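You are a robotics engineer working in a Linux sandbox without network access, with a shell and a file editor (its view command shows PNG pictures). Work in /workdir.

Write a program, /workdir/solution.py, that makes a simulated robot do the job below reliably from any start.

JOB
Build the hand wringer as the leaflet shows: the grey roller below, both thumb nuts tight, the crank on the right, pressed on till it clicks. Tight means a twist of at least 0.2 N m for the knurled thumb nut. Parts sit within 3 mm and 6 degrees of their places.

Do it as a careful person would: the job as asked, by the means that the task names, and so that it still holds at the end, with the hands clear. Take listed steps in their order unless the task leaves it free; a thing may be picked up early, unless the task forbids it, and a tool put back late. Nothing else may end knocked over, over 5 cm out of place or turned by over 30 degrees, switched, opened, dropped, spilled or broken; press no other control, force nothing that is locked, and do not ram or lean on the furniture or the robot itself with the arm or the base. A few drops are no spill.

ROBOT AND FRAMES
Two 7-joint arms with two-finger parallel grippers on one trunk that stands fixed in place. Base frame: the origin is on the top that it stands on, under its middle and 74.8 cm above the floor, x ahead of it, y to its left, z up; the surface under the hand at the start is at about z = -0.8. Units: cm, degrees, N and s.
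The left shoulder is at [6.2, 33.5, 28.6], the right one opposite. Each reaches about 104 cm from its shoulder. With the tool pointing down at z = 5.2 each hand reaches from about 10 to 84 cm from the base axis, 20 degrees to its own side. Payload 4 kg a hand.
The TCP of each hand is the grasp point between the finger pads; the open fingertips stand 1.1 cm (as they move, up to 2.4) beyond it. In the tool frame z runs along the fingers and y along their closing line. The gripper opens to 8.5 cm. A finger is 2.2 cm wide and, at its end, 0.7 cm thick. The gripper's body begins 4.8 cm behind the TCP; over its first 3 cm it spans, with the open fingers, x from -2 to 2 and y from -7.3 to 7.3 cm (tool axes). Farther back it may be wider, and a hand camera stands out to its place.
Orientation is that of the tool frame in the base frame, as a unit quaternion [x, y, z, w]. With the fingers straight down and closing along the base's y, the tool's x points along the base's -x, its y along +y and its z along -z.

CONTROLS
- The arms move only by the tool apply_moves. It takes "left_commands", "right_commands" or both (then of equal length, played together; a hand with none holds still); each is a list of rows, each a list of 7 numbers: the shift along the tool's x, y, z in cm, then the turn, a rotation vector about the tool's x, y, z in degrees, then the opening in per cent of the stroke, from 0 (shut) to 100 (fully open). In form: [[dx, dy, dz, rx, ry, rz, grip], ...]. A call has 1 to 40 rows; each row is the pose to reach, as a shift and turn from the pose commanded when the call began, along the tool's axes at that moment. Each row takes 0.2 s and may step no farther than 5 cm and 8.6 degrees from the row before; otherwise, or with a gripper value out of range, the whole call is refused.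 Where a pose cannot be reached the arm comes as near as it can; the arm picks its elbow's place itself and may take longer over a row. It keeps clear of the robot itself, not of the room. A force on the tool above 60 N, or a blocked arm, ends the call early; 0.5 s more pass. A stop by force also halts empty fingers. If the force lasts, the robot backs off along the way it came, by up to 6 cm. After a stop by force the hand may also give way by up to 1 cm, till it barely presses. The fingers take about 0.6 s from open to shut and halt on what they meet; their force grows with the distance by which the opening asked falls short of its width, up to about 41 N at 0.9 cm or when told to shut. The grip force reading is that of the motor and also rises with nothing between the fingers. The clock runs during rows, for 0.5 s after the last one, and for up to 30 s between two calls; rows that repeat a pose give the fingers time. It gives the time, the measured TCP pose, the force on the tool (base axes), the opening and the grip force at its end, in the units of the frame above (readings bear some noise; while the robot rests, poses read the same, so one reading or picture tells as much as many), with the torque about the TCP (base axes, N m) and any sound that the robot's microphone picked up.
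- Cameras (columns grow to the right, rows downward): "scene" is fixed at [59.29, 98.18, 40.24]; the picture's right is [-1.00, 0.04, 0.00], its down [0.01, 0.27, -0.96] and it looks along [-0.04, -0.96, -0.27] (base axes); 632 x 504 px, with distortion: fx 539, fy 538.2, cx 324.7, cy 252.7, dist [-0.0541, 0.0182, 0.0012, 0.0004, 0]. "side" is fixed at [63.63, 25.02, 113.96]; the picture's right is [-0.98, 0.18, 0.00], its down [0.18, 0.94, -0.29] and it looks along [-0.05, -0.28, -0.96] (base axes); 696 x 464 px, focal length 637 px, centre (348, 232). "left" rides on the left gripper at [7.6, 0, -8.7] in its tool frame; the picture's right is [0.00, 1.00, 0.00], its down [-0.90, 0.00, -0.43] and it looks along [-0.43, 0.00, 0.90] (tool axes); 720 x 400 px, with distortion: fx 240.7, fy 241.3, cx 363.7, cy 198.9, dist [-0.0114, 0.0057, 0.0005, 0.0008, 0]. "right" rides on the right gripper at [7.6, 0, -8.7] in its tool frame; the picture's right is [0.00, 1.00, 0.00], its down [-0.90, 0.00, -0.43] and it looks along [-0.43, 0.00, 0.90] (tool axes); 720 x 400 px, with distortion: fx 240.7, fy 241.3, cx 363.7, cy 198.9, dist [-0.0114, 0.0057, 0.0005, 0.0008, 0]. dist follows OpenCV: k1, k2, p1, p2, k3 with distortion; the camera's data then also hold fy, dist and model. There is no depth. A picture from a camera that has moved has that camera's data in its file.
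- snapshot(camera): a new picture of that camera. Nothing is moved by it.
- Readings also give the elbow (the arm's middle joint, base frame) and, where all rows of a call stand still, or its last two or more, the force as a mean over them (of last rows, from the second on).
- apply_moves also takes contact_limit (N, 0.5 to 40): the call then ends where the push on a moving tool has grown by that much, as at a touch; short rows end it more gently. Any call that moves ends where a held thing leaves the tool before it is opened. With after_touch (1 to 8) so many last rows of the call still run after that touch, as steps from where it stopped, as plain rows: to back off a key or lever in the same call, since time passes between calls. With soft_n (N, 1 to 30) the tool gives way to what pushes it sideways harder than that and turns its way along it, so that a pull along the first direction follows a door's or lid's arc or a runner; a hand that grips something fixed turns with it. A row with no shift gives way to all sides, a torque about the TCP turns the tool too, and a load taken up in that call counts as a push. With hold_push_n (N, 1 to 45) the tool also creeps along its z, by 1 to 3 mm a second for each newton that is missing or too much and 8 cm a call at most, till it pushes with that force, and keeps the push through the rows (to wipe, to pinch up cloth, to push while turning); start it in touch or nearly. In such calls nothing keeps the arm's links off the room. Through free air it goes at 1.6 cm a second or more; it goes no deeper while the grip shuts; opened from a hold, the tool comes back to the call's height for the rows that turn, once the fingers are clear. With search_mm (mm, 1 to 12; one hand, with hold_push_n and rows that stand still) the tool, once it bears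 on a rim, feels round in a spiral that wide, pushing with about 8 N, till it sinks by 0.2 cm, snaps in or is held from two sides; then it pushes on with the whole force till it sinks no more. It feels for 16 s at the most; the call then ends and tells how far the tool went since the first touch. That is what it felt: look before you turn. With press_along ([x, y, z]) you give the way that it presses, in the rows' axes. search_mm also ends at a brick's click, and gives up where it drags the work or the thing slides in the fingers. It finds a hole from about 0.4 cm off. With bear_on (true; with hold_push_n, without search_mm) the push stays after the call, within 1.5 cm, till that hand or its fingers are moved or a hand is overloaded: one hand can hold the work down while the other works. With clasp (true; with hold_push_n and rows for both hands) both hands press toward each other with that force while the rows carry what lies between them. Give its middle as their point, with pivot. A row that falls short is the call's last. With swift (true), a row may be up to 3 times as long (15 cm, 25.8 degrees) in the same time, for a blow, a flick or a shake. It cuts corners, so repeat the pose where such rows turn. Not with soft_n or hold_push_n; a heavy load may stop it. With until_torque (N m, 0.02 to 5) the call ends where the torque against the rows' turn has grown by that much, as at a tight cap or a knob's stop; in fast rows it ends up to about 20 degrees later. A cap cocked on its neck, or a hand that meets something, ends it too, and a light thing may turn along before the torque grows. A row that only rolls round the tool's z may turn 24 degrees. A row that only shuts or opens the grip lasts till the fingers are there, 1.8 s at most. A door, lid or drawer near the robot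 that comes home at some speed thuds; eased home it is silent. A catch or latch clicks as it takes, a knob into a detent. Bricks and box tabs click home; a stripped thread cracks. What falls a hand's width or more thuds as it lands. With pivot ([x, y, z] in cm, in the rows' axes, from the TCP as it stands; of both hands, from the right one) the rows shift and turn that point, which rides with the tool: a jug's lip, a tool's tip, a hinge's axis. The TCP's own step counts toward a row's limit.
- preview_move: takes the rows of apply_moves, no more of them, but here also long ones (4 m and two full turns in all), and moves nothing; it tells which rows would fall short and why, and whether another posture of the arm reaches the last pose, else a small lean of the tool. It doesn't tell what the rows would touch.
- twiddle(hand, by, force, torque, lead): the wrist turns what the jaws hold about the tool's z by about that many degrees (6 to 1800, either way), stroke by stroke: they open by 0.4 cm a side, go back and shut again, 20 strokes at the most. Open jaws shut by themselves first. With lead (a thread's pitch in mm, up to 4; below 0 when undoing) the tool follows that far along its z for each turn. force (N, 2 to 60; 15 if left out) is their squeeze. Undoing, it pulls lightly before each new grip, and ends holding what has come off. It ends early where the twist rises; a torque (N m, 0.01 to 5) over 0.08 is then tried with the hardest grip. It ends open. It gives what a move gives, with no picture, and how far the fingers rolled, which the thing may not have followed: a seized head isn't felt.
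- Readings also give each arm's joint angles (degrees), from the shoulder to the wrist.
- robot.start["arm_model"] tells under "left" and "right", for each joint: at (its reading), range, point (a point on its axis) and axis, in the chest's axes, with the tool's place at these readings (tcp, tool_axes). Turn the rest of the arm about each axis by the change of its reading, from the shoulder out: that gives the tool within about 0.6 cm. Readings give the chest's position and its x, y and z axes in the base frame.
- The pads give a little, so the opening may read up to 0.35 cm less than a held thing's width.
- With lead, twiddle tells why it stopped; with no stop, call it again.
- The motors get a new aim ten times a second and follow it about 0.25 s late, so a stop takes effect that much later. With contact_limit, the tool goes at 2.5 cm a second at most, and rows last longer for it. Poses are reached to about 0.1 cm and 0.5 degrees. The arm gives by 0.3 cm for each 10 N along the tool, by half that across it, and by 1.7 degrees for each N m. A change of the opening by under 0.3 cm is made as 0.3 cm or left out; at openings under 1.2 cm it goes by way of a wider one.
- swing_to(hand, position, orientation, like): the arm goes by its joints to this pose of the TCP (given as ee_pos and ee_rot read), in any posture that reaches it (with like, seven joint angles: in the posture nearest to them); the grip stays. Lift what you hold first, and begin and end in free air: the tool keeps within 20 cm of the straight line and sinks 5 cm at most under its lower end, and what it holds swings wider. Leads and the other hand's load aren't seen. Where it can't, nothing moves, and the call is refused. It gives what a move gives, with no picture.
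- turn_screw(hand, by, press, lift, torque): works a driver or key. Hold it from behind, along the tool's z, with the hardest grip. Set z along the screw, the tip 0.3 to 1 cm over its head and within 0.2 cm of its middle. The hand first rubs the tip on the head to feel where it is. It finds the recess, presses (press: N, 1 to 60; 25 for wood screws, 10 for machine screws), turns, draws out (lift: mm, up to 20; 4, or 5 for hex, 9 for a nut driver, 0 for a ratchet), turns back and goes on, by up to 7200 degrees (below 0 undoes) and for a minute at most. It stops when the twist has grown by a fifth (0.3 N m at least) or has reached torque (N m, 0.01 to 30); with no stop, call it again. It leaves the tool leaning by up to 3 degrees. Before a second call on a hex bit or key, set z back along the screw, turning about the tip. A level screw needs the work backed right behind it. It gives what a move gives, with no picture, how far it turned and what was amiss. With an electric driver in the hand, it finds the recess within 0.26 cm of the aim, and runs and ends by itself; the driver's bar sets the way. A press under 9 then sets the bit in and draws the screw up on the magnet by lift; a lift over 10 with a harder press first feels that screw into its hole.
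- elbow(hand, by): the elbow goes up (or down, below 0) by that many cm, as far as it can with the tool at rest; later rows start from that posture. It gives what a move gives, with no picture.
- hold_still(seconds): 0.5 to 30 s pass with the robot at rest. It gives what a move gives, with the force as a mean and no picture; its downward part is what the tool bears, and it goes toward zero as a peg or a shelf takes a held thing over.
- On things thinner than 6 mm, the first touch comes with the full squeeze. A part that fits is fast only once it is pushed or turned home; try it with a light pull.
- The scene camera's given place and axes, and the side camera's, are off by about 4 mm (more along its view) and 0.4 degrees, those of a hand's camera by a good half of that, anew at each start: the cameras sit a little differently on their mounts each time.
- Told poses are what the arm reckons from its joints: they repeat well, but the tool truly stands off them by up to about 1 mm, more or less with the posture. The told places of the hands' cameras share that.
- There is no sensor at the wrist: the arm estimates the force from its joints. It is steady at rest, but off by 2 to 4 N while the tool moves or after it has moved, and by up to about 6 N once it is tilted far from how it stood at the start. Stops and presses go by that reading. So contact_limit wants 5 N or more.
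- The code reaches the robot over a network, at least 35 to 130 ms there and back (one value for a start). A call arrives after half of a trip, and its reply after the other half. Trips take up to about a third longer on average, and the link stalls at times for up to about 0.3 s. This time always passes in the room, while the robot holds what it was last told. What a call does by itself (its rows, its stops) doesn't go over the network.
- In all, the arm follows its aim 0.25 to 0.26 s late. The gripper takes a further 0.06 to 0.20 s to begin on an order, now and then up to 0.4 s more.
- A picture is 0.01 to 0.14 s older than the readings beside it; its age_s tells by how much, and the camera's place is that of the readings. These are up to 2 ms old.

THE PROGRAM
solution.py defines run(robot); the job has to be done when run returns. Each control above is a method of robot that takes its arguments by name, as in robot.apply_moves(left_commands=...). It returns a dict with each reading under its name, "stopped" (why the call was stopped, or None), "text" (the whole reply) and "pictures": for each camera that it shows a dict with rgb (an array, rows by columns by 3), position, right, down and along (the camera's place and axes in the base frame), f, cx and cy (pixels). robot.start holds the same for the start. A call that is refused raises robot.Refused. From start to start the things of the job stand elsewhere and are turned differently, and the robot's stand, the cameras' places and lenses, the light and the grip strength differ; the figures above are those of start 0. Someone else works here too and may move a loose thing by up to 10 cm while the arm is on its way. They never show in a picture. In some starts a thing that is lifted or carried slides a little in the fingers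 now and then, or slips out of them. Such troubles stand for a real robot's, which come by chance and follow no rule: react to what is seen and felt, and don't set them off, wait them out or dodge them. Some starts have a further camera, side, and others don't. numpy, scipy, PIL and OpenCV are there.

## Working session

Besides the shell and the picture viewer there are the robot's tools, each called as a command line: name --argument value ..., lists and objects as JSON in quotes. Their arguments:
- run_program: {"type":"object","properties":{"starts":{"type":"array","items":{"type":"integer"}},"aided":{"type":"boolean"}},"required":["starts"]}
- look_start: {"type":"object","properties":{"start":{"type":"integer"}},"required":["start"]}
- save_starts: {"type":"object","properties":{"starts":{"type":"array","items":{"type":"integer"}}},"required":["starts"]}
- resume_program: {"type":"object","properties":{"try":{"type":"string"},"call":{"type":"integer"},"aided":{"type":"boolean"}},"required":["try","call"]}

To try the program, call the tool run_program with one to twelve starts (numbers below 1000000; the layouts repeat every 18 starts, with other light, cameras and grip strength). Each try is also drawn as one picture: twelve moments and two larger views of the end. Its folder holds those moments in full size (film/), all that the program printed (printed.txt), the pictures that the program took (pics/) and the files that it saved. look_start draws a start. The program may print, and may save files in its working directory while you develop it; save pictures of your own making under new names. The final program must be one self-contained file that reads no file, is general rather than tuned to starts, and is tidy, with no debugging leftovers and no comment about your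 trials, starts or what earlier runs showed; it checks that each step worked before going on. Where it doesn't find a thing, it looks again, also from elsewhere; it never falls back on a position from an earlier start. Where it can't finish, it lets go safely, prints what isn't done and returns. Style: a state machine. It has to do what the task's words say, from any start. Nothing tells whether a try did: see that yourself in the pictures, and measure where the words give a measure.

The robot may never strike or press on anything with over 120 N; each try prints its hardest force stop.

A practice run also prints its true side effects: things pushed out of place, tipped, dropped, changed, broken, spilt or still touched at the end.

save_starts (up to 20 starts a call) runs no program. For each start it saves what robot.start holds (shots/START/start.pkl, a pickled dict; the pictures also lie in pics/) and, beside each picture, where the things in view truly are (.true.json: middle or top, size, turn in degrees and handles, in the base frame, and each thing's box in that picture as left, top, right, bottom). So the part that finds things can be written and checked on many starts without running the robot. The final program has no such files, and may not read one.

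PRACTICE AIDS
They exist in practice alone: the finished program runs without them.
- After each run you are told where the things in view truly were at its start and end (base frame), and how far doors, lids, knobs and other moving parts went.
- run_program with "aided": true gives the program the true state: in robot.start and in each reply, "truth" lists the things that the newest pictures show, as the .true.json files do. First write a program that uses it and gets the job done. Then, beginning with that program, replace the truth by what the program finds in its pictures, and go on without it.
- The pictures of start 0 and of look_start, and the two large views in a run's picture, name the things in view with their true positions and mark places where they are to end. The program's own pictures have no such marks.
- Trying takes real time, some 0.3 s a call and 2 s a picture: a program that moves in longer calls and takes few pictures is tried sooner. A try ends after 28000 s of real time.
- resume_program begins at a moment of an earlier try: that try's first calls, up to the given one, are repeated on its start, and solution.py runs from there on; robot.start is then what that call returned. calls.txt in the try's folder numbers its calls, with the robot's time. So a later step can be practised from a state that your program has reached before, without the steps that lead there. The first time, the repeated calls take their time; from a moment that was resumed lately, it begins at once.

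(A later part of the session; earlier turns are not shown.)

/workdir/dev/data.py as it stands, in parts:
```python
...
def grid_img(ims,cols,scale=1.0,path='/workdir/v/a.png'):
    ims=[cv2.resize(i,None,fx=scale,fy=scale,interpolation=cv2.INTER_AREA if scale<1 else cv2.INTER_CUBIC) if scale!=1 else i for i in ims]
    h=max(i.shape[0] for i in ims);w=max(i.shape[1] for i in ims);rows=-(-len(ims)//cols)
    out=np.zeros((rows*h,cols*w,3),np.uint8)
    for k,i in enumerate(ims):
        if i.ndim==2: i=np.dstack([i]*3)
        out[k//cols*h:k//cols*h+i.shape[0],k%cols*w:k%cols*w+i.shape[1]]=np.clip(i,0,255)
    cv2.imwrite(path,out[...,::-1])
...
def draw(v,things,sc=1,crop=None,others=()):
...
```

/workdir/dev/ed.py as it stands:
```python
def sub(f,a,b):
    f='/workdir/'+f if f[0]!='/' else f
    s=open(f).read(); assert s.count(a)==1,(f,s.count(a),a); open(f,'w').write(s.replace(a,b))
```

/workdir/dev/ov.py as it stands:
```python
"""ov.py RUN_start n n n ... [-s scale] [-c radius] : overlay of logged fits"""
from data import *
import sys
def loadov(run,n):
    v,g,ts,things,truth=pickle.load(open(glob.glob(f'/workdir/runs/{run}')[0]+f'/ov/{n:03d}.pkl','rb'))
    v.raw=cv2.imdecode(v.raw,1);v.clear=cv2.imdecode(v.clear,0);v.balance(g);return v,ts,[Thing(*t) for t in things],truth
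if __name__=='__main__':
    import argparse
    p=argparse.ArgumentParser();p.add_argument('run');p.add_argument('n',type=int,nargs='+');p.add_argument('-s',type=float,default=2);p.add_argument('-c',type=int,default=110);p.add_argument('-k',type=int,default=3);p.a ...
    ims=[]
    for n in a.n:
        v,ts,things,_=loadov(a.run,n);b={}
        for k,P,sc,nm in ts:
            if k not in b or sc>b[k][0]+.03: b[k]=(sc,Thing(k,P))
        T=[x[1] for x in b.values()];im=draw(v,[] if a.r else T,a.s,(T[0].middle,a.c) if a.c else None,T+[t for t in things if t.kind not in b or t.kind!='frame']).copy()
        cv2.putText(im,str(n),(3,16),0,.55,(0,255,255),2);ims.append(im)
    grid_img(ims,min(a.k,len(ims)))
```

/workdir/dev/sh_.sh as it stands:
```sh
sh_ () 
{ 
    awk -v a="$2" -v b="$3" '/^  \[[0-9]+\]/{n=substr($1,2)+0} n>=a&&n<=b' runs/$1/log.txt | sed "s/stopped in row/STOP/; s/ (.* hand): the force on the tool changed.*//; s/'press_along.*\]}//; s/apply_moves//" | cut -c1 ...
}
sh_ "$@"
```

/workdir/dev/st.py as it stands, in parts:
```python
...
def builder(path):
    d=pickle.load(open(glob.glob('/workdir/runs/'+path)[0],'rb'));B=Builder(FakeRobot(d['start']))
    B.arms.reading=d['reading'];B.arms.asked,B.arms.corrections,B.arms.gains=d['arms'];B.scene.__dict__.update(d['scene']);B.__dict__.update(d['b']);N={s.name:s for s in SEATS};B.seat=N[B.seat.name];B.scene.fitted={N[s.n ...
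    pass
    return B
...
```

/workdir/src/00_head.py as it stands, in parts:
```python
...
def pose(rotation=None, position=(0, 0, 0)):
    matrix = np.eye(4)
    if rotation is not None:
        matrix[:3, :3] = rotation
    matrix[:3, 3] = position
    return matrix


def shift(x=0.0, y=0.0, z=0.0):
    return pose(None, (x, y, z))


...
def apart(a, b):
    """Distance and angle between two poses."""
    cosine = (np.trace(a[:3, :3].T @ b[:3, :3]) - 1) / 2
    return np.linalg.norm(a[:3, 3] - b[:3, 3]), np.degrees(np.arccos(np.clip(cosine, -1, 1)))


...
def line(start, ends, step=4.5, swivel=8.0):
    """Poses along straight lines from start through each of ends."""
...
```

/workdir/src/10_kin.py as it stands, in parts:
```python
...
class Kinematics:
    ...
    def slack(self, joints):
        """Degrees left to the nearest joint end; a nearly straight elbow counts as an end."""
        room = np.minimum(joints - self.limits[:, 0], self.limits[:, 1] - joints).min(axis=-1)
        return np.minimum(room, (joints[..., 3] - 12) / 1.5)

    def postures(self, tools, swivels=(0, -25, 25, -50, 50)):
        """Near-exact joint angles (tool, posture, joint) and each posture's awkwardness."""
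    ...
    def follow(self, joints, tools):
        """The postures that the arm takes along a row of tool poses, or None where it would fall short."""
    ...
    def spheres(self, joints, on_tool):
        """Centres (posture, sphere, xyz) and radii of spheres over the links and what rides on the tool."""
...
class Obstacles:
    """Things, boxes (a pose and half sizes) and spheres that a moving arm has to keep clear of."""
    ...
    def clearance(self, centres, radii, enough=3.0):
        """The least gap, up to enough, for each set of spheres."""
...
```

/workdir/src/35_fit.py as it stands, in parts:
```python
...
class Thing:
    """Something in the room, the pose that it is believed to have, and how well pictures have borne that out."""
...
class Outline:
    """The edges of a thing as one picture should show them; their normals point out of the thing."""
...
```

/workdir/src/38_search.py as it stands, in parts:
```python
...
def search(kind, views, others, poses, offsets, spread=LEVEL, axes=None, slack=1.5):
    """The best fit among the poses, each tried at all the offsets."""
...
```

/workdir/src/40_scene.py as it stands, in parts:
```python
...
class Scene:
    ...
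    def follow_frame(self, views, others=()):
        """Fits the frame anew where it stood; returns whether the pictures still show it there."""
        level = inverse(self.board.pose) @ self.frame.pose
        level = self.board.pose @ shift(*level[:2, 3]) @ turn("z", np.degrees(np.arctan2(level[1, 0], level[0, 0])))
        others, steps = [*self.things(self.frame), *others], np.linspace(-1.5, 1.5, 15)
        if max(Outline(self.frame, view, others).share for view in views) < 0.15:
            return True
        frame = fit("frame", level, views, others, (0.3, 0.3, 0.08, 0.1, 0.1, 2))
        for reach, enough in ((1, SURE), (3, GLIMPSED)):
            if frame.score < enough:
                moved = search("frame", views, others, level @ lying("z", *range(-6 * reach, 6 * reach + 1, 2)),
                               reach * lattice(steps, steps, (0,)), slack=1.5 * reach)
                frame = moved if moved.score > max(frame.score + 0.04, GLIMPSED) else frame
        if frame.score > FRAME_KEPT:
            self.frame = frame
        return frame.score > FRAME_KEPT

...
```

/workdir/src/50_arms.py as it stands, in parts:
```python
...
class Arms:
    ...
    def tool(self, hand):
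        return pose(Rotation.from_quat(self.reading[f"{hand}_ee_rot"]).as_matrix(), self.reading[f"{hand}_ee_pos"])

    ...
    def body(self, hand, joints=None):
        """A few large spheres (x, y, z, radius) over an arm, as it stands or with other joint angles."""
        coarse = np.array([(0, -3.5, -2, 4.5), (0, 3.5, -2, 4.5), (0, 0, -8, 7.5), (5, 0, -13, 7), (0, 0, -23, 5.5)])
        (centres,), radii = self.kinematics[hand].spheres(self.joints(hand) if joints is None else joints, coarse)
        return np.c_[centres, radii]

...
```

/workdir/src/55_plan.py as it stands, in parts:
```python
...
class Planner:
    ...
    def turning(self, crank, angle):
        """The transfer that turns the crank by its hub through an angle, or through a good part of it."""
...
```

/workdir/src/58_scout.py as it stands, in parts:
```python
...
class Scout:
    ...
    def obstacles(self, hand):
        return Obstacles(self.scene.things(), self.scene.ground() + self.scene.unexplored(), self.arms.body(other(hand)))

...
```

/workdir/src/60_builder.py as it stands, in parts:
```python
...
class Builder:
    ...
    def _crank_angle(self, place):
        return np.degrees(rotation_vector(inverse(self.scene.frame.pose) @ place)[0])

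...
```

```bash
cd /workdir && bash dev/sh_.sh 048_start220 364 400 | grep -v "fit frame\|like\|\] choose\|\] recover" | cut -c1-150; bash dev/sh_.sh 048_start217 105 112; sed -n '/def strain/,/def spheres/p' src/10_kin.py | head -40
```

```text
  [365] release t=871 cpu=86 [-0.13  0.08  0.16]
    search crank 0.73
    search crank 0.76
  [368] inspect t=873 cpu=86 
    search crank 0.73
    search crank 0.74
== crank: left cost 7.5 fitting True lean 45>47 w2.36
  [373] approach t=887 cpu=88 
crank: there is no clear way for the left arm
== crank: left cost 7.5 fitting True lean 45>47 w2.36
  [373] approach t=887 cpu=88 
crank: there is no clear way for the left arm
== crank: left cost 11.9 fitting True lean 45>47 w2.36
  [373] approach t=887 cpu=89 
crank: there is no clear way for the left arm
== crank: left cost 11.9 fitting True lean 45>47 w2.36
  [373] approach t=887 cpu=89 
crank: there is no clear way for the left arm
== crank: left cost 15.0 fitting True lean 24>48 w2.36
  [373] approach t=887 cpu=89 
      #375 swing_to left {} F[0.0, -0.8, -1.8] M[-0.03, 0.01, -0.21] o4.36 p[37.18, 9.29, 24.54] 
      #376 swing_to left {} F[-0.5, -0.4, -1.2] M[-0.07, -0.22, 0.06] o4.36 p[33.79, 11.38, 24.52] 
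      #377 swing_to left {} F[2.0, -0.8, 0.7] M[0.15, 0.16, -0.12] o4.36 p[33.71, 11.38, 15.53] 
    search crank 0.85
  [379] grip t=899 cpu=90 
      #380  left {'contact_limit': 8.0} F[-0.5, -0.5, 1.9] M[0.2, -0.16, -0.07] o4.36 p[34.12, 8.97, 10.04] 
  [381] turn_down t=904 cpu=90 [-0.18  0.07  0.47]
  [382] release t=908 cpu=90 [-0.13  0.14  0.51]
    search crank 0.80
    search crank 0.84
  [385] inspect t=911 cpu=90 
    search crank 0.74
    search crank 0.76
== crank: left cost 3.3 fitting True lean 27>16 w2.36
  [389] approach t=918 cpu=91 
    search crank 0.78
  [391] grip t=922 cpu=91 
      #392  left {'contact_limit': 8.0} F[-1.5, 1.4, 1.1] M[-0.13, -0.41, 0.03] o4.4 p[34.93, 8.73, 9.78] 
  [393] turn_down t=928 cpu=91 [-0.17  0.18  0.61]
  [394] release t=930 cpu=91 [-0.2   0.21  0.54]
    search crank 0.48
    search crank 0.87
  [397] next_step t=933 cpu=92 
  [397] finish t=933 cpu=92 
The wringer is built.
  [105] carry_over t=275 cpu=73 
    search yellow roller 0.82
    search yellow roller 0.84
    fit frame 0.43 d[-0.13 -0.03  0.07][0.  0.  0.4]
    search frame 0.48
  [108] align t=288 cpu=74 [9.77 1.06 6.08]
      #109  left {'contact_limit': 8.0} F[-0.5, -0.6, -5.1] M[-0.12, 0.01, -0.02] o3.96 p[46.77, 8.09, 17.52] STOP 2
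yellow roller: it touched something over its seat
  [109] recover t=290 cpu=75 [8.12 0.06 0.37]
  [110] replan t=291 cpu=75 [11.22  0.09  0.26]
  [110] carry_over t=291 cpu=75 
    search yellow roller 0.82
    search yellow roller 0.82
    fit frame 0.30 d[ 0.01 -0.04  0.  ][ 0.  -0.   0.1]
    search frame 0.53
  [112] align t=293 cpu=75 [9.72 1.08 6.18]
      #113  left {'contact_limit': 8.0} F[-0.9, 0.4, -3.0] M[-0.29, -0.08, 0.13] o3.96 p[47.38, 9.12, 16.51] 
    search yellow roller 0.80
    search yellow roller 0.80
    fit frame 0.60 d[ 0.   -0.04  0.05][ 0.  -0.  -0.1]
    search frame 0.60
    def strain(self, tools):
        """A cost for each tool pose: near 0 where it is easily reached, infinite where it is not."""
        joints, awkward = self.postures(tools)
        slack = self.slack(joints)
        return np.where(slack > 3, awkward + np.maximum(15 - slack, 0) / 4, np.inf).min(axis=1)

    def follow(self, joints, tools):
        """The postures that the arm takes along a row of tool poses, or None where it would fall short."""
        joints, taken = np.array(joints, float), []
        for tool in tools:
            for _ in range(10):
                (now,), (points,), (axes,) = self.forward(joints)
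                twist = tool[:3, :3] @ now[:3, :3].T
                error = np.r_[(tool[:3, 3] - now[:3, 3]) / 100, (twist - twist.T)[[2, 0, 1], [1, 2, 0]] / 2]
                if np.abs(error).max() < 1e-3:
                    break
                jacobian = np.vstack([np.cross(axes, now[:3, 3] - points).T / 100, axes.T])
                step = np.degrees(jacobian.T @ np.linalg.solve(jacobian @ jacobian.T + 1e-5 * np.eye(6), error))
                joints = joints + step * min(1.0, 8 / np.abs(step).max())
            else:
                return None
            taken.append(joints)
        taken = np.array(taken)
        return taken if (self.slack(taken) > min(0.5, self.slack(taken[0]) - 0.1)).all() else None

    def spheres(self, joints, on_tool):
```

```bash
cd /workdir/dev && cat > t.py <<'E'
from ov import *
ims=[]
for n in (108,112,114):
    v,ts,things,_=loadov('048_start217',n);F=[Thing(t[0],t[1]) for t in ts if t[0]=='frame'];R=[Thing(t[0],t[1]) for t in ts if t[0]!='frame'][:1]
    for f in F[:2]: ims.append(draw(v,[f],1,None,[f]+R+[t for t in things if t.kind!='frame']).copy())
    print([(t[0],round(t[2],2),t[1][:3,3].round(2)) for t in ts],Outline(F[0],v,R+[t for t in things if t.kind!='frame']).share)
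grid_img(ims,2)
E
python3 t.py | sed 's/np.float64//g; s/array//g'
```

```text
[('yellow roller', (0.82), ([46.9 ,  9.22, 17.82])), ('yellow roller', (0.84), ([46.89,  9.22, 17.77])), ('frame', (0.43), ([46.91,  9.2 ,  0.15])), ('frame', (0.48), ([46.46,  8.37,  0.08]))] 0.2129105322763307
[('yellow roller', (0.82), ([46.42,  8.23, 17.77])), ('yellow roller', (0.82), ([46.4 ,  8.23, 17.75])), ('frame', (0.3), ([46.46,  8.34,  0.08])), ('frame', (0.53), ([46.9 ,  9.24,  0.08]))] 0.24177071509648126
[('yellow roller', (0.8), ([46.96,  9.21, 15.17])), ('yellow roller', (0.8), ([46.96,  9.21, 15.17])), ('frame', (0.6), ([46.9 ,  9.2 ,  0.13])), ('frame', (0.6), ([46.89,  9.22,  0.09]))] 0.3416572077185017
```

View /workdir/v/a.png

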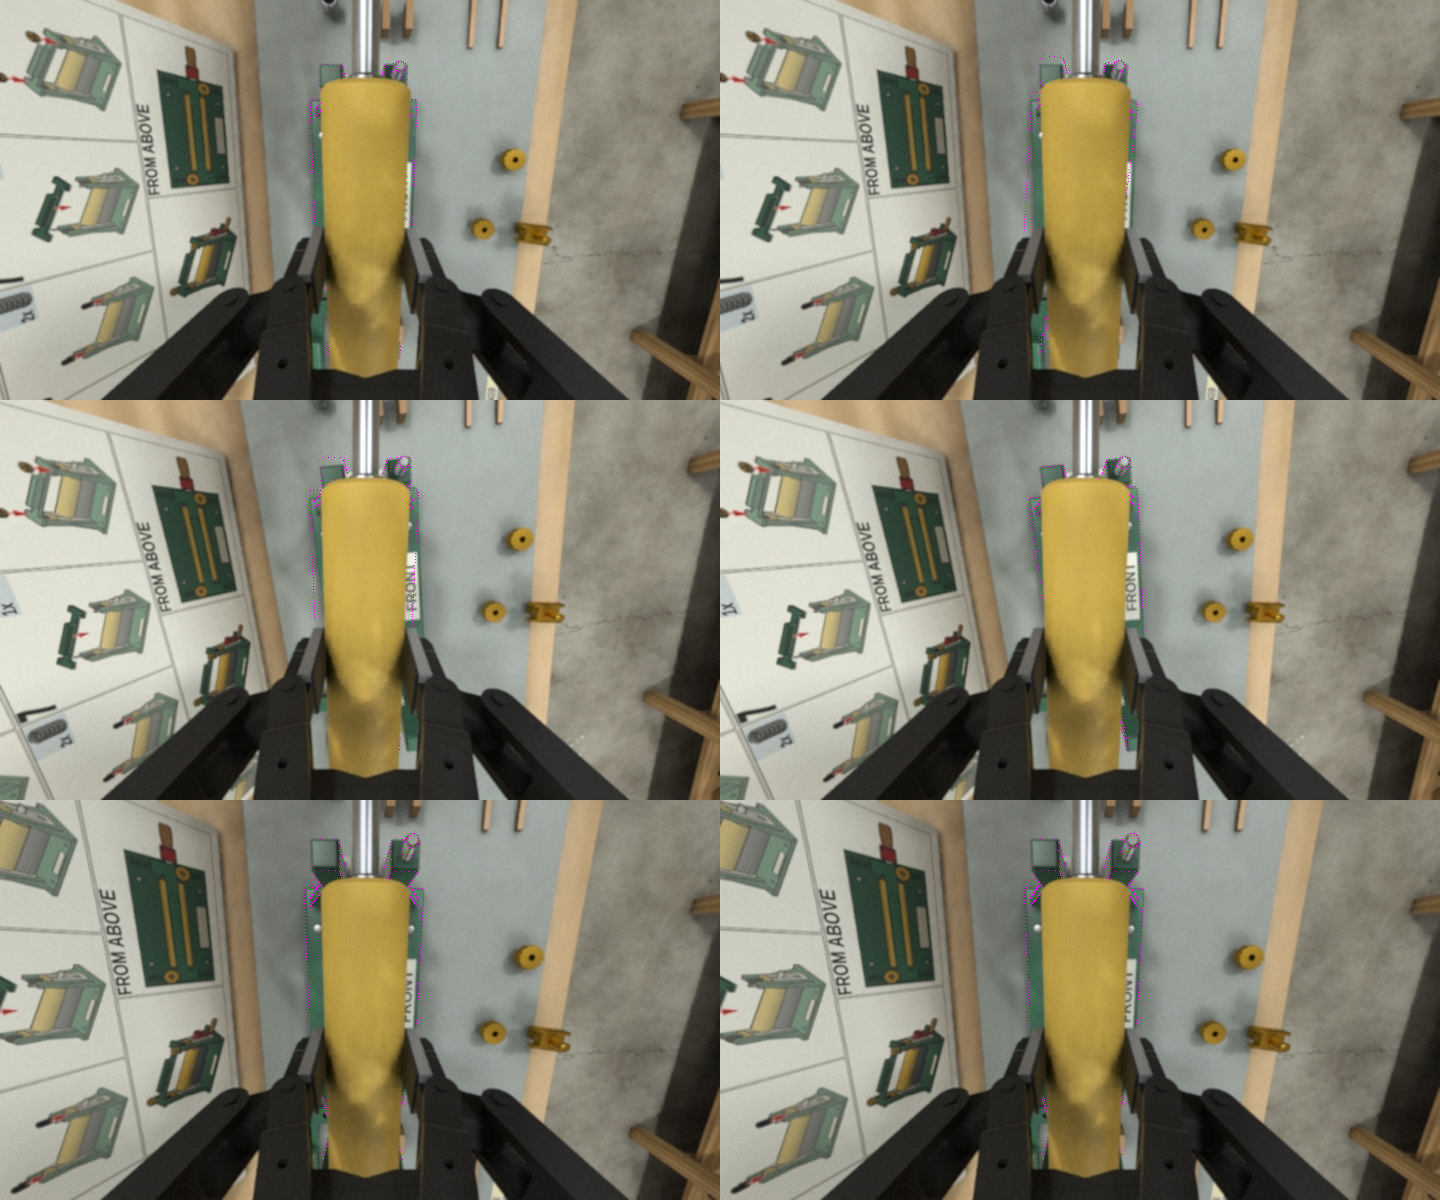

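```bash
cd /workdir/dev && python3 - <<'E'
import re,glob
for f in sorted(glob.glob('/workdir/runs/0[34]*/log.txt')):
    T=open(f).read()
    for m in re.finditer(r'\[(\d+)\] (\w+) t=[^\n]*\n(?:    [^\n]*\n)*?    fit frame ([\d.]+)([^\n]*)\n    search frame ([\d.]+)([^\n]*)',T):
        a,b=float(m[3]),float(m[5])
        e=lambda s:(re.search(r'err\[([^\]]*)\]',s) or [0,''])[1]+' '+(re.search(r'yaw\S+',s) or [''])[0]
        if b>max(a+.035,.42): print(f.split('/')[-2],m[1],m[2],a,b,'|',e(m[4]),'|',e(m[6]))
E
```

```text
031_start0 55 align 0.65 0.75 | -0.09 -0.01  0.03 yaw0.5 | -0.09  0.    0.02 yaw0.6
031_start2 62 carry_over 0.52 0.61 | -0.11  0.01  0.02 yaw-0.1 | -0.08  0.   -0.01 yaw0.0
032_start2 95 carry_over 0.56 0.78 | -0.25  0.09 -0.08 yaw-0.1 | -0.03 -0.14  0.   yaw0.2
034_start6 73 carry_over 0.42 0.66 | 0.6  0.36 0.07 yaw-3.8 |  0.03 -0.03  0.08 yaw0.4
035_start7 423 carry_over 0.53 0.57 | -0.02 -0.03  0.09 yaw-0.3 | -0.02 -0.03  0.06 yaw-0.3
037_start108 179 inspect 0.59 0.72 |  0.01  0.12 -0.   yaw0.6 | -0.12  0.17  0.01 yaw0.0
037_start108 188 feel 0.47 0.82 | -0.27  0.74 -0.07 yaw1.9 | -0.02 -0.02  0.04 yaw0.2
037_start110 62 carry_over 0.64 0.76 |  0.04 -0.06  0.09 yaw-0.2 | -0.    0.    0.05 yaw-0.7
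037_start113 184 inspect 0.45 0.66 | 0.35 0.03 0.02 yaw0.4 | -0.11  0.19  0.01 yaw0.0
037_start114 71 carry_over 0.39 0.52 | 0.17 0.03 0.01 yaw1.2 | 0.23 0.11 0.01 yaw0.7
037_start114 210 inspect 0.53 0.64 | 0.32 0.18 0.04 yaw0.9 | 0.07 0.23 0.01 yaw0.6
037_start114 276 carry_over 0.55 0.66 |  0.39 -0.01 -0.   yaw0.1 |  0.14 -0.02  0.03 yaw-0.0
037_start115 226 inspect 0.36 0.68 |  0.62 -0.11 -0.1  yaw0.4 |  0.   -0.04 -0.   yaw-0.4
041_start118 32 feel 0.58 0.65 | 0.16 0.16 0.09 yaw0.9 | 0.11 0.06 0.08 yaw0.3
041_start120 89 carry_over 0.51 0.61 |  0.13 -0.03  0.04 yaw0.3 |  0.12 -0.1  -0.   yaw-0.2
041_start123 98 carry_over 0.43 0.58 |  0.42  0.43 -0.02 yaw-2.7 | 0.08 0.11 0.02 yaw0.0
043_start129 75 carry_over 0.48 0.55 |  0.13 -0.02  0.11 yaw0.4 | 0.29 0.02 0.07 yaw-1.1
043_start132 61 carry_over 0.37 0.44 | 0.1  0.04 0.03 yaw0.5 | -0.33 -0.45  0.06 yaw4.2
043_start132 63 align 0.34 0.63 | -0.32 -0.67 -0.02 yaw4.4 | 0.07 0.01 0.04 yaw0.7
044_start136 50 carry_over 0.41 0.48 |  0.04 -0.04  0.05 yaw0.6 | 0.36 0.26 0.06 yaw-1.8
045_start146 72 align 0.6 0.66 | -0.02 -0.01  0.12 yaw-0.1 |  0.01 -0.03  0.12 yaw0.2
046_start204 113 feel 0.44 0.76 |   |  
046_start204 142 carry_over 0.49 0.73 |   |  
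046_start204 176 carry_over 0.49 0.75 |   |  
046_start204 220 carry_over 0.25 0.76 |   |  
046_start204 231 feel 0.49 0.79 |   |  
046_start204 241 feel 0.43 0.73 |   |  
046_start204 458 feel 0.37 0.64 |   |  
046_start204 488 carry_over 0.58 0.62 |   |  
046_start204 490 align 0.52 0.7 |   |  
046_start204 528 carry_over 0.49 0.62 |   |  
046_start208 111 inspect 0.58 0.66 |   |  
047_start204 94 carry_over 0.4 0.46 | -0.01 -0.05 -0.03 yaw0.3 | -0.66 -0.66 -0.04 yaw5.8
047_start204 96 align 0.33 0.62 | -0.57 -0.83 -0.02 yaw5.4 | -0.   -0.08 -0.04 yaw0.4
048_start217 105 carry_over 0.43 0.48 |   |  
048_start217 110 carry_over 0.3 0.53 |   |  
```

```bash
cd /workdir/dev && python3 - <<'E'
from ed import sub
sub('src/40_scene.py','''                frame = moved if moved.score > max(frame.score + 0.04, GLIMPSED) else frame
''','''                doubt = 0.05 + 0.02 * min(apart(moved.pose, frame.pose)[1], 5)
                frame = moved if moved.score > max(frame.score + doubt, GLIMPSED) else frame
''')
E
cat > t.py <<'E'
from st import *
B=builder('048_start220/st373_choose.pkl');t=B.scene.loose[0];print(B._crank_angle(t.pose))
for i in range(5):
    T=B.planner.turning(t,-B._crank_angle(t.pose));tool=T.start@T.grasp.tool;on=B.scene.frame.pose@T.goal@T.grasp.tool;K=B.arms.kinematics[T.hand];goal=tool@shift(z=-6)
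    print(T.hand,round(T.cost,1),round(B._crank_angle(B.scene.frame.pose@T.goal)))
    (ends,),(awk,)=K.postures(goal);ob=B.scout.obstacles(T.hand)
    for e,a in zip(ends,awk):
        if K.slack(e)<=0: continue
        o=K.follow(e,[goal,*line(goal,[tool,on],2.)]);print('  ',e.round(),round(a,1),None if o is None else ob.clearance(*K.spheres(o,NO_SPHERES)).min().round(1),end='')
    print('\n  end',K.postures(on)[0][0,0].round())
    B.planner.failures.append((T.hand,tool))
print(K.low if hasattr(K,'low') else '',[k for k in vars(K)])
E
python3 t.py | cut -c1-330; sed -n '/def postures/,/def strain/p' ../src/10_kin.py | head -12; grep -n "def slack" -A4 ../src/10_kin.py
```

```text
87.14042188247853
left 7.5 0
   [ -3.  32.  -0. 124. -54.  56.  79.] 0.0 -7.3   [ 27.  39.  42. 124. -65.  77.  93.] 1.0 -6.9   [-32.  39. -42. 124. -32.  39.  55.] 1.0 -6.3   [ 41.  54.  69. 124. -71. 100. 101.] 2.0 -6.1   [-46.  54. -69. 124.   7.  33.  14.] 2.0 -6.2   [  -3.   32.   -0.  124.  126.  -56. -101.] 1.8 None   [ 27.  39.  42. 124. 115. -77. -
  end [ 79.  41.   0. 120.  58.  55. -85.]
left 7.5 0
   [  -3.   32.    0.  124.  -54.   56. -101.] 0.0 None   [ 27.  39.  42. 124. -65.  77. -87.] 1.0 -6.9   [ -32.   39.  -42.  124.  -32.   39. -125.] 1.0 None   [ 41.  54.  69. 124. -71. 100. -79.] 2.0 -6.1   [ -46.   54.  -69.  124.    7.   33. -166.] 2.0 None   [ -3.  32.   0. 124. 126. -56.  79.] 1.8 -7.3   [ 27.  39.  42. 12
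  end [ 79.  41.   0. 120.  58.  55.  95.]
left 11.9 0
   [ -3.  32.  -0. 124. -54.  56.  79.] 0.0 -7.3   [ 27.  39.  42. 124. -65.  77.  93.] 1.0 -6.9   [-32.  39. -42. 124. -32.  39.  55.] 1.0 -6.3   [ 41.  54.  69. 124. -71. 100. 101.] 2.0 -6.1   [-46.  54. -69. 124.   7.  33.  14.] 2.0 -6.2   [  -3.   32.   -0.  124.  126.  -56. -101.] 1.8 None   [ 27.  39.  42. 124. 115. -77. -
  end [ 79.  41.   0. 120.  58.  55. -85.]
left 11.9 0
   [  -3.   32.    0.  124.  -54.   56. -101.] 0.0 None   [ 27.  39.  42. 124. -65.  77. -87.] 1.0 -6.9   [ -32.   39.  -42.  124.  -32.   39. -125.] 1.0 None   [ 41.  54.  69. 124. -71. 100. -79.] 2.0 -6.1   [ -46.   54.  -69.  124.    7.   33. -166.] 2.0 None   [ -3.  32.   0. 124. 126. -56.  79.] 1.8 -7.3   [ 27.  39.  42. 12
  end [ 79.  41.   0. 120.  58.  55.  95.]
left 15.0 24
   [ 19.  13.   0. 131. -42.  32.  52.] 0.0 -7.1   [ 69.  24.  65. 131. -63.  52.  74.] 1.0 -6.7   [-30.  24. -65. 131.   7.  24.   0.] 1.0 -4.4   [ 77.  42.  88. 131. -71.  75.  85.] 2.0 -7.0   [-38.  42. -88. 131.  49.  36. -44.] 2.0 3.0   [  19.   13.    0.  131.  138.  -32. -128.] 2.4 None   [  69.   24.   65.  131.  117.  -
  end [ 79.  42.   0. 120.  57.  56. -85.]
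 ['limits', 'points', 'axes', 'home', 'skews', 'signs', 'shoulder', 'upper', 'fore', 'hand']
    def postures(self, tools, swivels=(0, -25, 25, -50, 50)):
        """Near-exact joint angles (tool, posture, joint) and each posture's awkwardness."""
        tools = np.reshape(tools, (-1, 4, 4))
        reach = tools[:, :3, 3] - self.hand * tools[:, :3, 2] - self.shoulder
        length = np.minimum(np.linalg.norm(reach, axis=1), self.upper + self.fore - 1e-3)[:, None, None]
        along = unit(reach)[:, None]
        side = unit(np.cross([0, 0, 1], along))
        swivel = np.radians(swivels)[None, :, None]
        out = np.cos(swivel) * np.cross(along, side) + np.sin(swivel) * side
        cosine = np.clip((length ** 2 + self.upper ** 2 - self.fore ** 2) / (2 * length * self.upper), -1, 1)
        upper = cosine * along + np.sqrt(1 - cosine ** 2) * out
        fore = unit(length * along - self.upper * upper)
59:    def slack(self, joints):
60-        """Degrees left to the nearest joint end; a nearly straight elbow counts as an end."""
61-        room = np.minimum(joints - self.limits[:, 0], self.limits[:, 1] - joints).min(axis=-1)
62-        return np.minimum(room, (joints[..., 3] - 12) / 1.5)
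63-
```

```bash
cd /workdir/dev && cat > t.py <<'E'
from st import *
B=builder('048_start220/st373_choose.pkl');t=B.scene.loose[0]
T=B.planner.turning(t,-B._crank_angle(t.pose));tool=T.start@T.grasp.tool;on=B.scene.frame.pose@T.goal@T.grasp.tool;K=B.arms.kinematics[T.hand];goal=tool@shift(z=-6)
(ends,),(awk,)=K.postures(goal);o=K.follow(ends[0],[goal,*line(goal,[tool,on],2.)]);print(o[::3].round(),o[-1].round(),B.arms.tool('right')[:3,3])
c,r=K.spheres(o,NO_SPHERES)
for th in B.scene.things():
    g=Obstacles([th]).clearance(c,r)
    if g.min()<1: print(th.kind,g.round(1))
print(Obstacles(spheres=B.arms.body('right')).clearance(c,r).round(1))
E
python3 t.py
```

```text
[[ -3.  32.   0. 124. -54.  56.  79.]
 [  1.  38.  -4. 127. -64.  47.  86.]
 [ 20.  25.  -3. 133. -65.  23.  74.]
 [ 75.  25.  35. 134. -37.  12.  29.]
 [113.  48.  66. 129. -27.  23.   7.]] [122.  66.  72. 122. -24.  34.  -2.] [ 40.86 -38.86  44.06]
mast [ 3.   3.   3.   3.   3.   3.   3.   3.   3.   3.   3.  -0.8 -4.4 -7.3 -5.9]
[3. 3. 3. 3. 3. 3. 3. 3. 3. 3. 3. 3. 3. 3. 3.]
```

```bash
cd /workdir; cd dev; python3 -c "import core"; cat cfg.json
```

```text
{"save":["choose","recover","inspect","replan","turn_down","drag"]}
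```

run_program --starts '[222,226,227,228,229,230,231,232,233]'

```text
start 222: the program ran to its end; ended at 1011 s after 436 calls; force stops 0; side effects: none; picture: runs/049_start222/film.png
truly, at the start (base frame, cm): bearing liner middle [77.9, -27.0, 1.2], turned 41.0 degrees; pressure block middle [49.0, 9.2, 2.9], turned 50.0 degrees; wringer spring middle [24.2, 9.1, 1.5], turned 144.0 degrees; bearing liner middle [82.1, -22.0, 1.2], turned 48.0 degrees; pressure block middle [20.5, 21.8, 2.9], turned -122.0 degrees; wringer spring middle [24.8, 3.5, 1.5], turned 153.0 degrees; grey roller middle [69.5, -5.6, 2.4], turned 52.0 degrees; yellow roller middle [33.0, 22.5, 2.4], turned 52.0 degrees; top bar middle [62.3, -30.5, 1.6], turned 16.0 degrees; knurled thumb nut middle [59.8, 12.0, 0.8], turned -37.0 degrees; knurled thumb nut middle [48.2, 15.6, 1.3], turned 172.0 degrees; wringer crank middle [15.8, 16.0, 1.5], turned 69.0 degrees; wringer frame middle [42.6, -1.9, 8.2], turned 142.0 degrees; wringer board middle [45.1, 1.2, 1.0], turned 142.0 degrees; hand wringer leaflet middle [25.1, -23.5, 12.8], turned 144.0 degrees
truly, at the end (base frame, cm): bearing liner middle [50.3, -7.7, 6.7], turned -38.0 degrees; pressure block middle [50.2, -7.7, 11.5], turned 142.0 degrees; wringer spring middle [35.1, 3.9, 13.2], turned -37.0 degrees; bearing liner middle [35.2, 4.0, 6.7], turned -38.0 degrees; pressure block middle [35.2, 3.9, 11.5], turned 142.0 degrees; wringer spring middle [50.2, -7.8, 13.2], turned 46.0 degrees; grey roller middle [42.7, -1.8, 4.4], turned -128.0 degrees; yellow roller middle [42.0, -1.3, 8.4], turned 52.0 degrees; top bar middle [42.8, -1.8, 15.7], turned 142.0 degrees; knurled thumb nut middle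 [36.4, 5.5, 16.1], turned 52.0 degrees; knurled thumb nut middle [49.0, -9.2, 16.1], turned -59.0 degrees; wringer crank middle [31.7, 6.6, 5.8], turned -127.0 degrees; hand wringer leaflet middle [25.1, -23.5, 12.8], turned 144.0 degrees
truly, parts that move: jar sealer head slides from 0 (shut) to 36 (open) mm: 0.2 at the start, 0.2 to 0.2 on the way, 0.2 at the end
The wringer is built.

start 226: the program ran to its end; ended at 883 s after 376 calls; force stops 0; side effects: none; picture: runs/049_start226/film.png
truly, at the start (base frame, cm): bearing liner middle [76.7, -15.9, 4.5], turned -43.0 degrees; pressure block middle [57.3, -6.4, 2.9], turned -43.0 degrees; wringer spring middle [28.8, 20.7, 1.5], turned 105.0 degrees; bearing liner middle [79.9, -22.2, 1.2], turned -113.0 degrees; pressure block middle [18.4, 8.1, 2.9], turned -75.0 degrees; wringer spring middle [24.1, 4.0, 1.5], turned 160.0 degrees; grey roller middle [70.8, -2.9, 2.4], turned 52.0 degrees; yellow roller middle [34.6, 25.6, 2.4], turned 52.0 degrees; top bar middle [61.5, -18.3, 1.6], turned 139.0 degrees; knurled thumb nut middle [58.0, 7.5, 1.2], turned 104.0 degrees; knurled thumb nut middle [49.3, 18.0, 1.2], turned 75.0 degrees; wringer crank middle [19.9, 18.1, 1.5], turned 132.0 degrees; hand wringer leaflet middle [36.3, -26.2, 12.8], turned 138.0 degrees; wringer frame middle [44.0, 1.1, 8.2], turned 142.0 degrees; wringer board middle [46.5, 4.2, 1.0], turned 142.0 degrees
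truly, at the end (base frame, cm): bearing liner middle [51.4, -4.8, 6.7], turned -38.0 degrees; pressure block middle [36.5, 7.0, 11.4], turned 142.0 degrees; wringer spring middle [36.6, 7.2, 13.2], turned 151.0 degrees; bearing liner middle [36.5, 7.0, 6.7], turned 142.0 degrees; pressure block middle [51.5, -4.8, 11.4], turned -38.0 degrees; wringer spring middle [51.5, -4.6, 13.2], turned -125.0 degrees; grey roller middle [44.1, 1.1, 4.4], turned 52.0 degrees; yellow roller middle [43.2, 1.7, 8.4], turned 52.0 degrees; top bar middle [44.1, 1.2, 15.6], turned 142.0 degrees; knurled thumb nut middle [50.2, -6.3, 16.1], turned 145.0 degrees; knurled thumb nut middle [37.8, 8.5, 16.1], turned 137.0 degrees; wringer crank middle [33.0, 9.8, 5.7], turned 49.0 degrees; hand wringer leaflet middle [36.3, -26.2, 12.8], turned 138.0 degrees
truly, parts that move: jar sealer head slides from 0 (shut) to 36 (open) mm: 0.2 at the start, 0.2 to 0.2 on the way, 0.2 at the end
crank: there is no clear way for the left arm
The wringer is built.

start 227: the program ran to its end; ended at 931 s after 409 calls; force stops 0; side effects: none; picture: runs/049_start227/film.png
truly, at the start (base frame, cm): bearing liner middle [60.7, -31.0, 1.1], turned -4.0 degrees; pressure block middle [70.1, 10.1, 3.3], turned 152.0 degrees; wringer spring middle [46.3, 43.3, 1.9], turned -31.0 degrees; bearing liner middle [56.8, -12.9, 4.9], turned 88.0 degrees; pressure block middle [61.5, 32.3, 3.4], turned 21.0 degrees; wringer spring middle [61.1, 27.8, 1.9], turned -175.0 degrees; grey roller middle [66.8, -11.8, 2.8], turned -2.0 degrees; yellow roller middle [68.8, 34.1, 2.8], turned -2.0 degrees; top bar middle [46.6, -13.5, 2.0], turned 94.0 degrees; knurled thumb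 nut middle [73.1, 4.8, 1.7], turned 77.0 degrees; knurled thumb nut middle [73.2, 16.8, 1.7], turned 41.0 degrees; wringer crank middle [50.8, 39.1, 1.9], turned -73.0 degrees; canning lid middle [32.5, -56.4, 21.0], turned 168.0 degrees; new plum jam jar middle [32.5, -56.4, 15.6], turned 168.0 degrees; hand wringer leaflet middle [26.0, 7.8, 13.2], turned 95.0 degrees; jar sealer head middle [58.1, -66.6, 28.6], slid to 0.02 (shut 0.0, open 3.6)
truly, at the end (base frame, cm): bearing liner middle [55.0, 21.7, 7.1], turned 87.0 degrees; pressure block middle [54.2, 2.7, 11.9], turned -93.0 degrees; wringer spring middle [54.3, 2.7, 13.6], turned -136.0 degrees; bearing liner middle [54.1, 2.7, 7.1], turned -93.0 degrees; pressure block middle [55.0, 21.7, 11.9], turned -93.0 degrees; wringer spring middle [55.1, 21.6, 13.7], turned 96.0 degrees; grey roller middle [54.6, 12.1, 4.8], turned 177.0 degrees; yellow roller middle [54.6, 13.1, 8.8], turned 177.0 degrees; top bar middle [54.5, 12.2, 16.1], turned 88.0 degrees; knurled thumb nut middle [56.9, 21.6, 16.5], turned -18.0 degrees; knurled thumb nut middle [52.2, 2.8, 16.5], turned 142.0 degrees; wringer crank middle [55.3, 26.0, 6.2], turned -2.0 degrees; canning lid middle [32.5, -56.4, 21.0], turned 168.0 degrees; canning lid middle [22.5, -56.0, 21.0], turned 168.0 degrees; new plum jam jar middle [32.5, -56.4, 15.6], turned 168.0 degrees; jar sealer pump middle [46.4, -69.0, 25.5], slid to -0.0 (shut 0.0, open 4.0)
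truly, parts that move: jar sealer head slides from 0 (shut) to 36 (open) mm: 0.2 at the start, 0.2 to 0.2 on the way, 0.2 at the end; jar sealer pump slides from 0 (shut) to 40 (open) mm: -0 at the start, -0 to -0 on the way, -0 at the end
The wringer is built.

start 228: the program ran to its end; ended at 977 s after 403 calls; force stops 0; side effects: none; picture: runs/049_start228/film.png
truly, at the start (base frame, cm): bearing liner middle [90.9, 21.9, 0.8], turned 2.0 degrees; pressure block middle [64.3, 41.3, 1.4], turned -16.0 degrees; wringer spring middle [33.3, 22.2, 1.6], turned 89.0 degrees; bearing liner middle [75.4, 24.8, 4.6], turned 3.0 degrees; pressure block middle [18.4, 10.8, 3.0], turned -104.0 degrees; wringer spring middle [32.4, 17.4, 1.6], turned -143.0 degrees; grey roller middle [72.8, 32.2, 2.5], turned 89.0 degrees; yellow roller middle [26.7, 32.6, 2.5], turned 89.0 degrees; top bar middle [78.9, 14.4, 1.7], turned 7.0 degrees; knurled thumb nut middle [52.0, 34.2, 1.4], turned -80.0 degrees; knurled thumb nut middle [43.9, 32.0, 1.4], turned -152.0 degrees; wringer crank middle [18.3, 23.7, 1.6], turned 115.0 degrees; hand wringer leaflet middle [54.6, -8.5, 12.9], turned -170.0 degrees; wringer frame middle [49.1, 19.0, 8.4], turned 179.0 degrees; wringer board middle [49.2, 23.0, 1.1], turned 179.0 degrees
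truly, at the end (base frame, cm): bearing liner middle [39.7, 19.0, 6.8], turned 180.0 degrees; pressure block middle [39.7, 19.0, 11.6], turned 180.0 degrees; wringer spring middle [39.7, 19.0, 13.3], turned 179.0 degrees; bearing liner middle [58.7, 18.9, 6.8], turned 0.0 degrees; pressure block middle [58.7, 18.8, 11.6], turned 0.0 degrees; wringer spring middle [58.7, 18.9, 13.3], turned 68.0 degrees; grey roller middle [49.3, 19.0, 4.5], turned -91.0 degrees; yellow roller middle [48.2, 18.9, 8.5], turned 89.0 degrees; top bar middle [49.2, 19.0, 15.8], turned -1.0 degrees; knurled thumb nut middle [39.7, 21.0, 16.2], turned -10.0 degrees; knurled thumb nut middle [58.6, 16.9, 16.2], turned 158.0 degrees; wringer crank middle [35.2, 19.2, 5.9], turned 90.0 degrees
right liner: the fingers did not close on it as expected
The wringer is built.

start 229: the simulator could not run this start; take another

start 230: the program ran to its end; ended at 1166 s after 477 calls; force stops 0; side effects: none; picture: runs/049_start230/film.png
truly, at the start (base frame, cm): bearing liner middle [53.9, -17.1, 4.4], turned 85.0 degrees; pressure block middle [66.0, 4.9, 2.8], turned -115.0 degrees; wringer spring middle [41.9, 46.7, 0.3], turned -97.0 degrees; bearing liner middle [56.6, -28.9, 1.1], turned -166.0 degrees; pressure block middle [49.8, 48.9, 2.8], turned -103.0 degrees; wringer spring middle [45.6, 42.1, 1.4], turned -101.0 degrees; grey roller middle [64.6, -9.5, 2.3], turned -5.0 degrees; yellow roller middle [68.9, 36.3, 2.3], turned -5.0 degrees; top bar middle [45.4, -18.7, 1.5], turned -93.0 degrees; knurled thumb nut middle [74.5, 10.7, 0.4], turned 92.0 degrees; knurled thumb nut middle [67.8, 14.0, 1.2], turned -95.0 degrees; wringer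 crank middle [58.4, 48.3, 1.4], turned 3.0 degrees; hand wringer leaflet middle [26.7, 12.6, 12.7], turned 85.0 degrees; wringer frame middle [53.4, 15.1, 8.1], turned 85.0 degrees; canning lid middle [28.0, -52.3, 20.5], turned 165.0 degrees; wringer board middle [57.4, 14.8, 0.9], turned 85.0 degrees
truly, at the end (base frame, cm): bearing liner middle [52.6, 5.6, 6.6], turned -96.0 degrees; pressure block middle [52.6, 5.6, 11.4], turned -96.0 degrees; wringer spring middle [54.5, 24.5, 13.1], turned 145.0 degrees; bearing liner middle [54.4, 24.5, 6.6], turned -96.0 degrees; pressure block middle [54.4, 24.5, 11.4], turned -96.0 degrees; wringer spring middle [52.7, 5.6, 13.1], turned 138.0 degrees; grey roller middle [53.5, 15.0, 4.3], turned 174.0 degrees; yellow roller middle [53.6, 16.0, 8.3], turned 174.0 degrees; top bar middle [53.5, 15.1, 15.5], turned -95.0 degrees; knurled thumb nut middle [56.3, 24.4, 16.0], turned -5.0 degrees; knurled thumb nut middle [50.6, 5.9, 16.0], turned -54.0 degrees; wringer crank middle [55.0, 28.9, 5.6], turned -6.0 degrees; canning lid middle [28.0, -52.3, 20.5], turned 165.0 degrees; jar sealer head middle [53.0, -63.7, 28.1], slid to 0.02 (shut 0.0, open 3.6); jar sealer pump middle [41.3, -65.6, 25.0], slid to -0.0 (shut 0.0, open 4.0); new plum jam jar middle [28.0, -52.3, 15.1], turned 165.0 degrees
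truly, parts that move: jar sealer head slides from 0 (shut) to 36 (open) mm: 0.2 at the start, 0.2 to 0.2 on the way, 0.2 at the end; jar sealer pump slides from 0 (shut) to 40 (open) mm: -0 at the start, -0 to -0 on the way, -0 at the end
right spring: the left arm fell short by 11.7 cm: stopped in row 9 (left hand): the held thing left the tool; the commanded pose is now the measured one
right spring: the left arm fell short by 6.8 cm: stopped in row 13 (left hand): the held thing left the tool; the commanded pose is now the measured one
right spring: it slipped out of the fingers
The wringer is built.

start 231: the program ran to its end; ended at 930 s after 392 calls; force stops 0; side effects: none; picture: runs/049_start231/film.png
truly, at the start (base frame, cm): bearing liner middle [57.8, 1.1, 4.9], turned 39.0 degrees; pressure block middle [58.2, 23.9, 2.4], turned 143.0 degrees; wringer spring middle [27.2, 21.9, 1.9], turned 56.0 degrees; bearing liner middle [73.3, 12.3, 4.9], turned -88.0 degrees; pressure block middle [28.6, 26.8, 3.3], turned 167.0 degrees; wringer spring middle [27.1, 17.2, 1.9], turned -65.0 degrees; grey roller middle [71.8, 6.4, 2.8], turned 57.0 degrees; yellow roller middle [33.1, 31.2, 2.8], turned 57.0 degrees; top bar middle [63.9, -6.8, 2.0], turned 70.0 degrees; knurled thumb nut middle [56.6, 15.3, 1.6], turned 73.0 degrees; knurled thumb nut middle [50.2, 26.8, 1.6], turned 4.0 degrees; wringer crank middle [15.8, 20.2, 1.9], turned -48.0 degrees; hand wringer leaflet middle [31.7, -16.6, 13.1], turned 155.0 degrees; wringer frame middle [44.8, 7.7, 8.6], turned 147.0 degrees; wringer board middle [47.0, 11.0, 1.4], turned 147.0 degrees
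truly, at the end (base frame, cm): bearing liner middle [52.9, 2.5, 7.1], turned -33.0 degrees; pressure block middle [52.9, 2.5, 11.8], turned 147.0 degrees; wringer spring middle [36.9, 12.8, 13.6], turned -69.0 degrees; bearing liner middle [36.9, 12.8, 7.1], turned 147.0 degrees; pressure block middle [36.9, 12.8, 11.8], turned 147.0 degrees; wringer spring middle [52.9, 2.6, 13.6], turned -125.0 degrees; grey roller middle [44.9, 7.7, 4.7], turned 57.0 degrees; yellow roller middle [44.1, 8.1, 8.7], turned 57.0 degrees; top bar middle [44.9, 7.7, 16.0], turned 147.0 degrees; knurled thumb nut middle [37.9, 14.5, 16.5], turned -81.0 degrees; knurled thumb nut middle [51.8, 0.9, 16.5], turned 64.0 degrees; wringer crank middle [33.0, 15.0, 6.1], turned -123.0 degrees; hand wringer leaflet middle [31.7, -16.6, 13.1], turned 155.0 degrees
crank: no hand can back the frame up
The wringer is built.

start 232: the program ran to its end; ended at 924 s after 389 calls; force stops 0; side effects: none; picture: runs/049_start232/film.png
truly, at the start (base frame, cm): bearing liner middle [66.7, -14.1, 5.0], turned -82.0 degrees; pressure block middle [59.4, -13.4, 3.4], turned 168.0 degrees; wringer spring middle [27.0, 21.3, 2.0], turned -150.0 degrees; bearing liner middle [72.6, -23.5, 5.0], turned 39.0 degrees; pressure block middle [25.9, 5.1, 3.4], turned 11.0 degrees; wringer spring middle [13.7, 5.7, 2.0], turned 160.0 degrees; grey roller middle [70.0, -4.5, 2.9], turned 54.0 degrees; yellow roller middle [32.9, 22.7, 2.9], turned 54.0 degrees; top bar middle [48.0, -18.3, 2.1], turned -33.0 degrees; knurled thumb nut middle [64.0, 6.2, 1.7], turned -42.0 degrees; knurled thumb nut middle [55.6, 6.0, 1.7], turned -137.0 degrees; wringer crank middle [20.3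, 13.9, 2.0], turned -105.0 degrees; wringer frame middle [43.1, -1.5, 8.7], turned 144.0 degrees; wringer board middle [45.5, 1.8, 1.5], turned 144.0 degrees; hand wringer leaflet middle [22.0, -20.8, 13.2], turned 152.0 degrees
truly, at the end (base frame, cm): bearing liner middle [35.5, 4.2, 7.1], turned -36.0 degrees; pressure block middle [50.9, -7.1, 11.9], turned 144.0 degrees; wringer spring middle [35.5, 4.2, 13.7], turned 61.0 degrees; bearing liner middle [50.8, -7.1, 7.1], turned -36.0 degrees; pressure block middle [35.5, 4.1, 11.9], turned 144.0 degrees; wringer spring middle [51.0, -7.0, 13.7], turned 160.0 degrees; grey roller middle [43.3, -1.5, 4.8], turned 53.0 degrees; yellow roller middle [42.4, -1.0, 8.8], turned 53.0 degrees; top bar middle [43.3, -1.4, 16.1], turned -36.0 degrees; knurled thumb nut middle [49.7, -8.6, 16.5], turned 83.0 degrees; knurled thumb nut middle [36.7, 5.7, 16.5], turned -103.0 degrees; wringer crank middle [32.0, 6.8, 6.2], turned -125.0 degrees; hand wringer leaflet middle [22.0, -20.8, 13.2], turned 152.0 degrees
left thumb nut: the right arm fell short by 11.1 cm: stopped in row 5 (right hand): the held thing left the tool; the commanded pose is now the measured one
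right thumb nut: the right arm fell short by 6.6 cm: stopped in row 40 (right hand): the held thing left the tool; the commanded pose is now the measured one
The wringer is built.

start 233: the program ran to its end; ended at 908 s after 394 calls; force stops 0; side effects: none; picture: runs/049_start233/film.png
truly, at the start (base frame, cm): bearing liner middle [61.7, -4.5, 4.3], turned -38.0 degrees; pressure block middle [53.4, -16.0, 2.7], turned 24.0 degrees; wringer spring middle [55.5, 27.0, 1.3], turned -33.0 degrees; bearing liner middle [73.6, 9.5, 4.3], turned -71.0 degrees; pressure block middle [59.6, 32.1, 2.7], turned 24.0 degrees; wringer spring middle [48.0, 29.1, 1.3], turned -68.0 degrees; grey roller middle [65.9, -13.8, 2.2], turned -7.0 degrees; yellow roller middle [71.3, 31.9, 2.2], turned -7.0 degrees; top bar middle [36.2, -13.3, 1.1], turned 176.0 degrees; knurled thumb nut middle [67.0, 4.5, 1.0], turned 45.0 degrees; knurled thumb nut middle [76.1, 20.4, 1.0], turned -5.0 degrees; wringer crank middle [55.2, 47.2, 1.3], turned -141.0 degrees; hand wringer leaflet middle [29.3, 24.6, 12.5], turned 76.0 degrees; wringer frame middle [55.3, 11.1, 8.0], turned 83.0 degrees; wringer board middle [59.3, 10.7, 0.8], turned 83.0 degrees; canning lid middle [28.2, -55.6, 20.4], turned 163.0 degrees
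truly, at the end (base frame, cm): bearing liner middle [54.2, 1.6, 6.4], turned -97.0 degrees; pressure block middle [56.4, 20.5, 11.2], turned 83.0 degrees; wringer spring middle [56.4, 20.5, 13.0], turned 177.0 degrees; bearing liner middle [56.4, 20.6, 6.4], turned -97.0 degrees; pressure block middle [54.2, 1.7, 11.2], turned 83.0 degrees; wringer spring middle [54.2, 1.6, 13.0], turned 153.0 degrees; grey roller middle [55.4, 11.2, 4.1], turned 173.0 degrees; yellow roller middle [55.4, 12.0, 8.1], turned 173.0 degrees; top bar middle [55.3, 11.1, 15.4], turned 83.0 degrees; knurled thumb nut middle [52.2, 1.9, 15.8], turned 87.0 degrees; knurled thumb nut middle [58.3, 20.3, 15.8], turned -37.0 degrees; wringer crank middle [57.0, 24.9, 5.5], turned -7.0 degrees; canning lid middle [28.2, -55.6, 20.4], turned 163.0 degrees; jar sealer head middle [52.9, -67.7, 28.0], slid to 0.02 (shut 0.0, open 3.6); jar sealer pump middle [41.1, -69.3, 24.8], slid to -0.0 (shut 0.0, open 4.0); canning lid middle [18.2, -54.4, 20.4], turned 163.0 degrees
truly, parts that move: jar sealer head slides from 0 (shut) to 36 (open) mm: 0.2 at the start, 0.2 to 0.2 on the way, 0.2 at the end; jar sealer pump slides from 0 (shut) to 40 (open) mm: -0 at the start, -0 to -0 on the way, -0 at the end
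right liner: it slipped out of the fingers
left spring: it slipped out of the fingers
right thumb nut: the left arm fell short by 18.0 cm: stopped in row 5 (left hand): the held thing left the tool; the commanded pose is now the measured one
The wringer is built.
```

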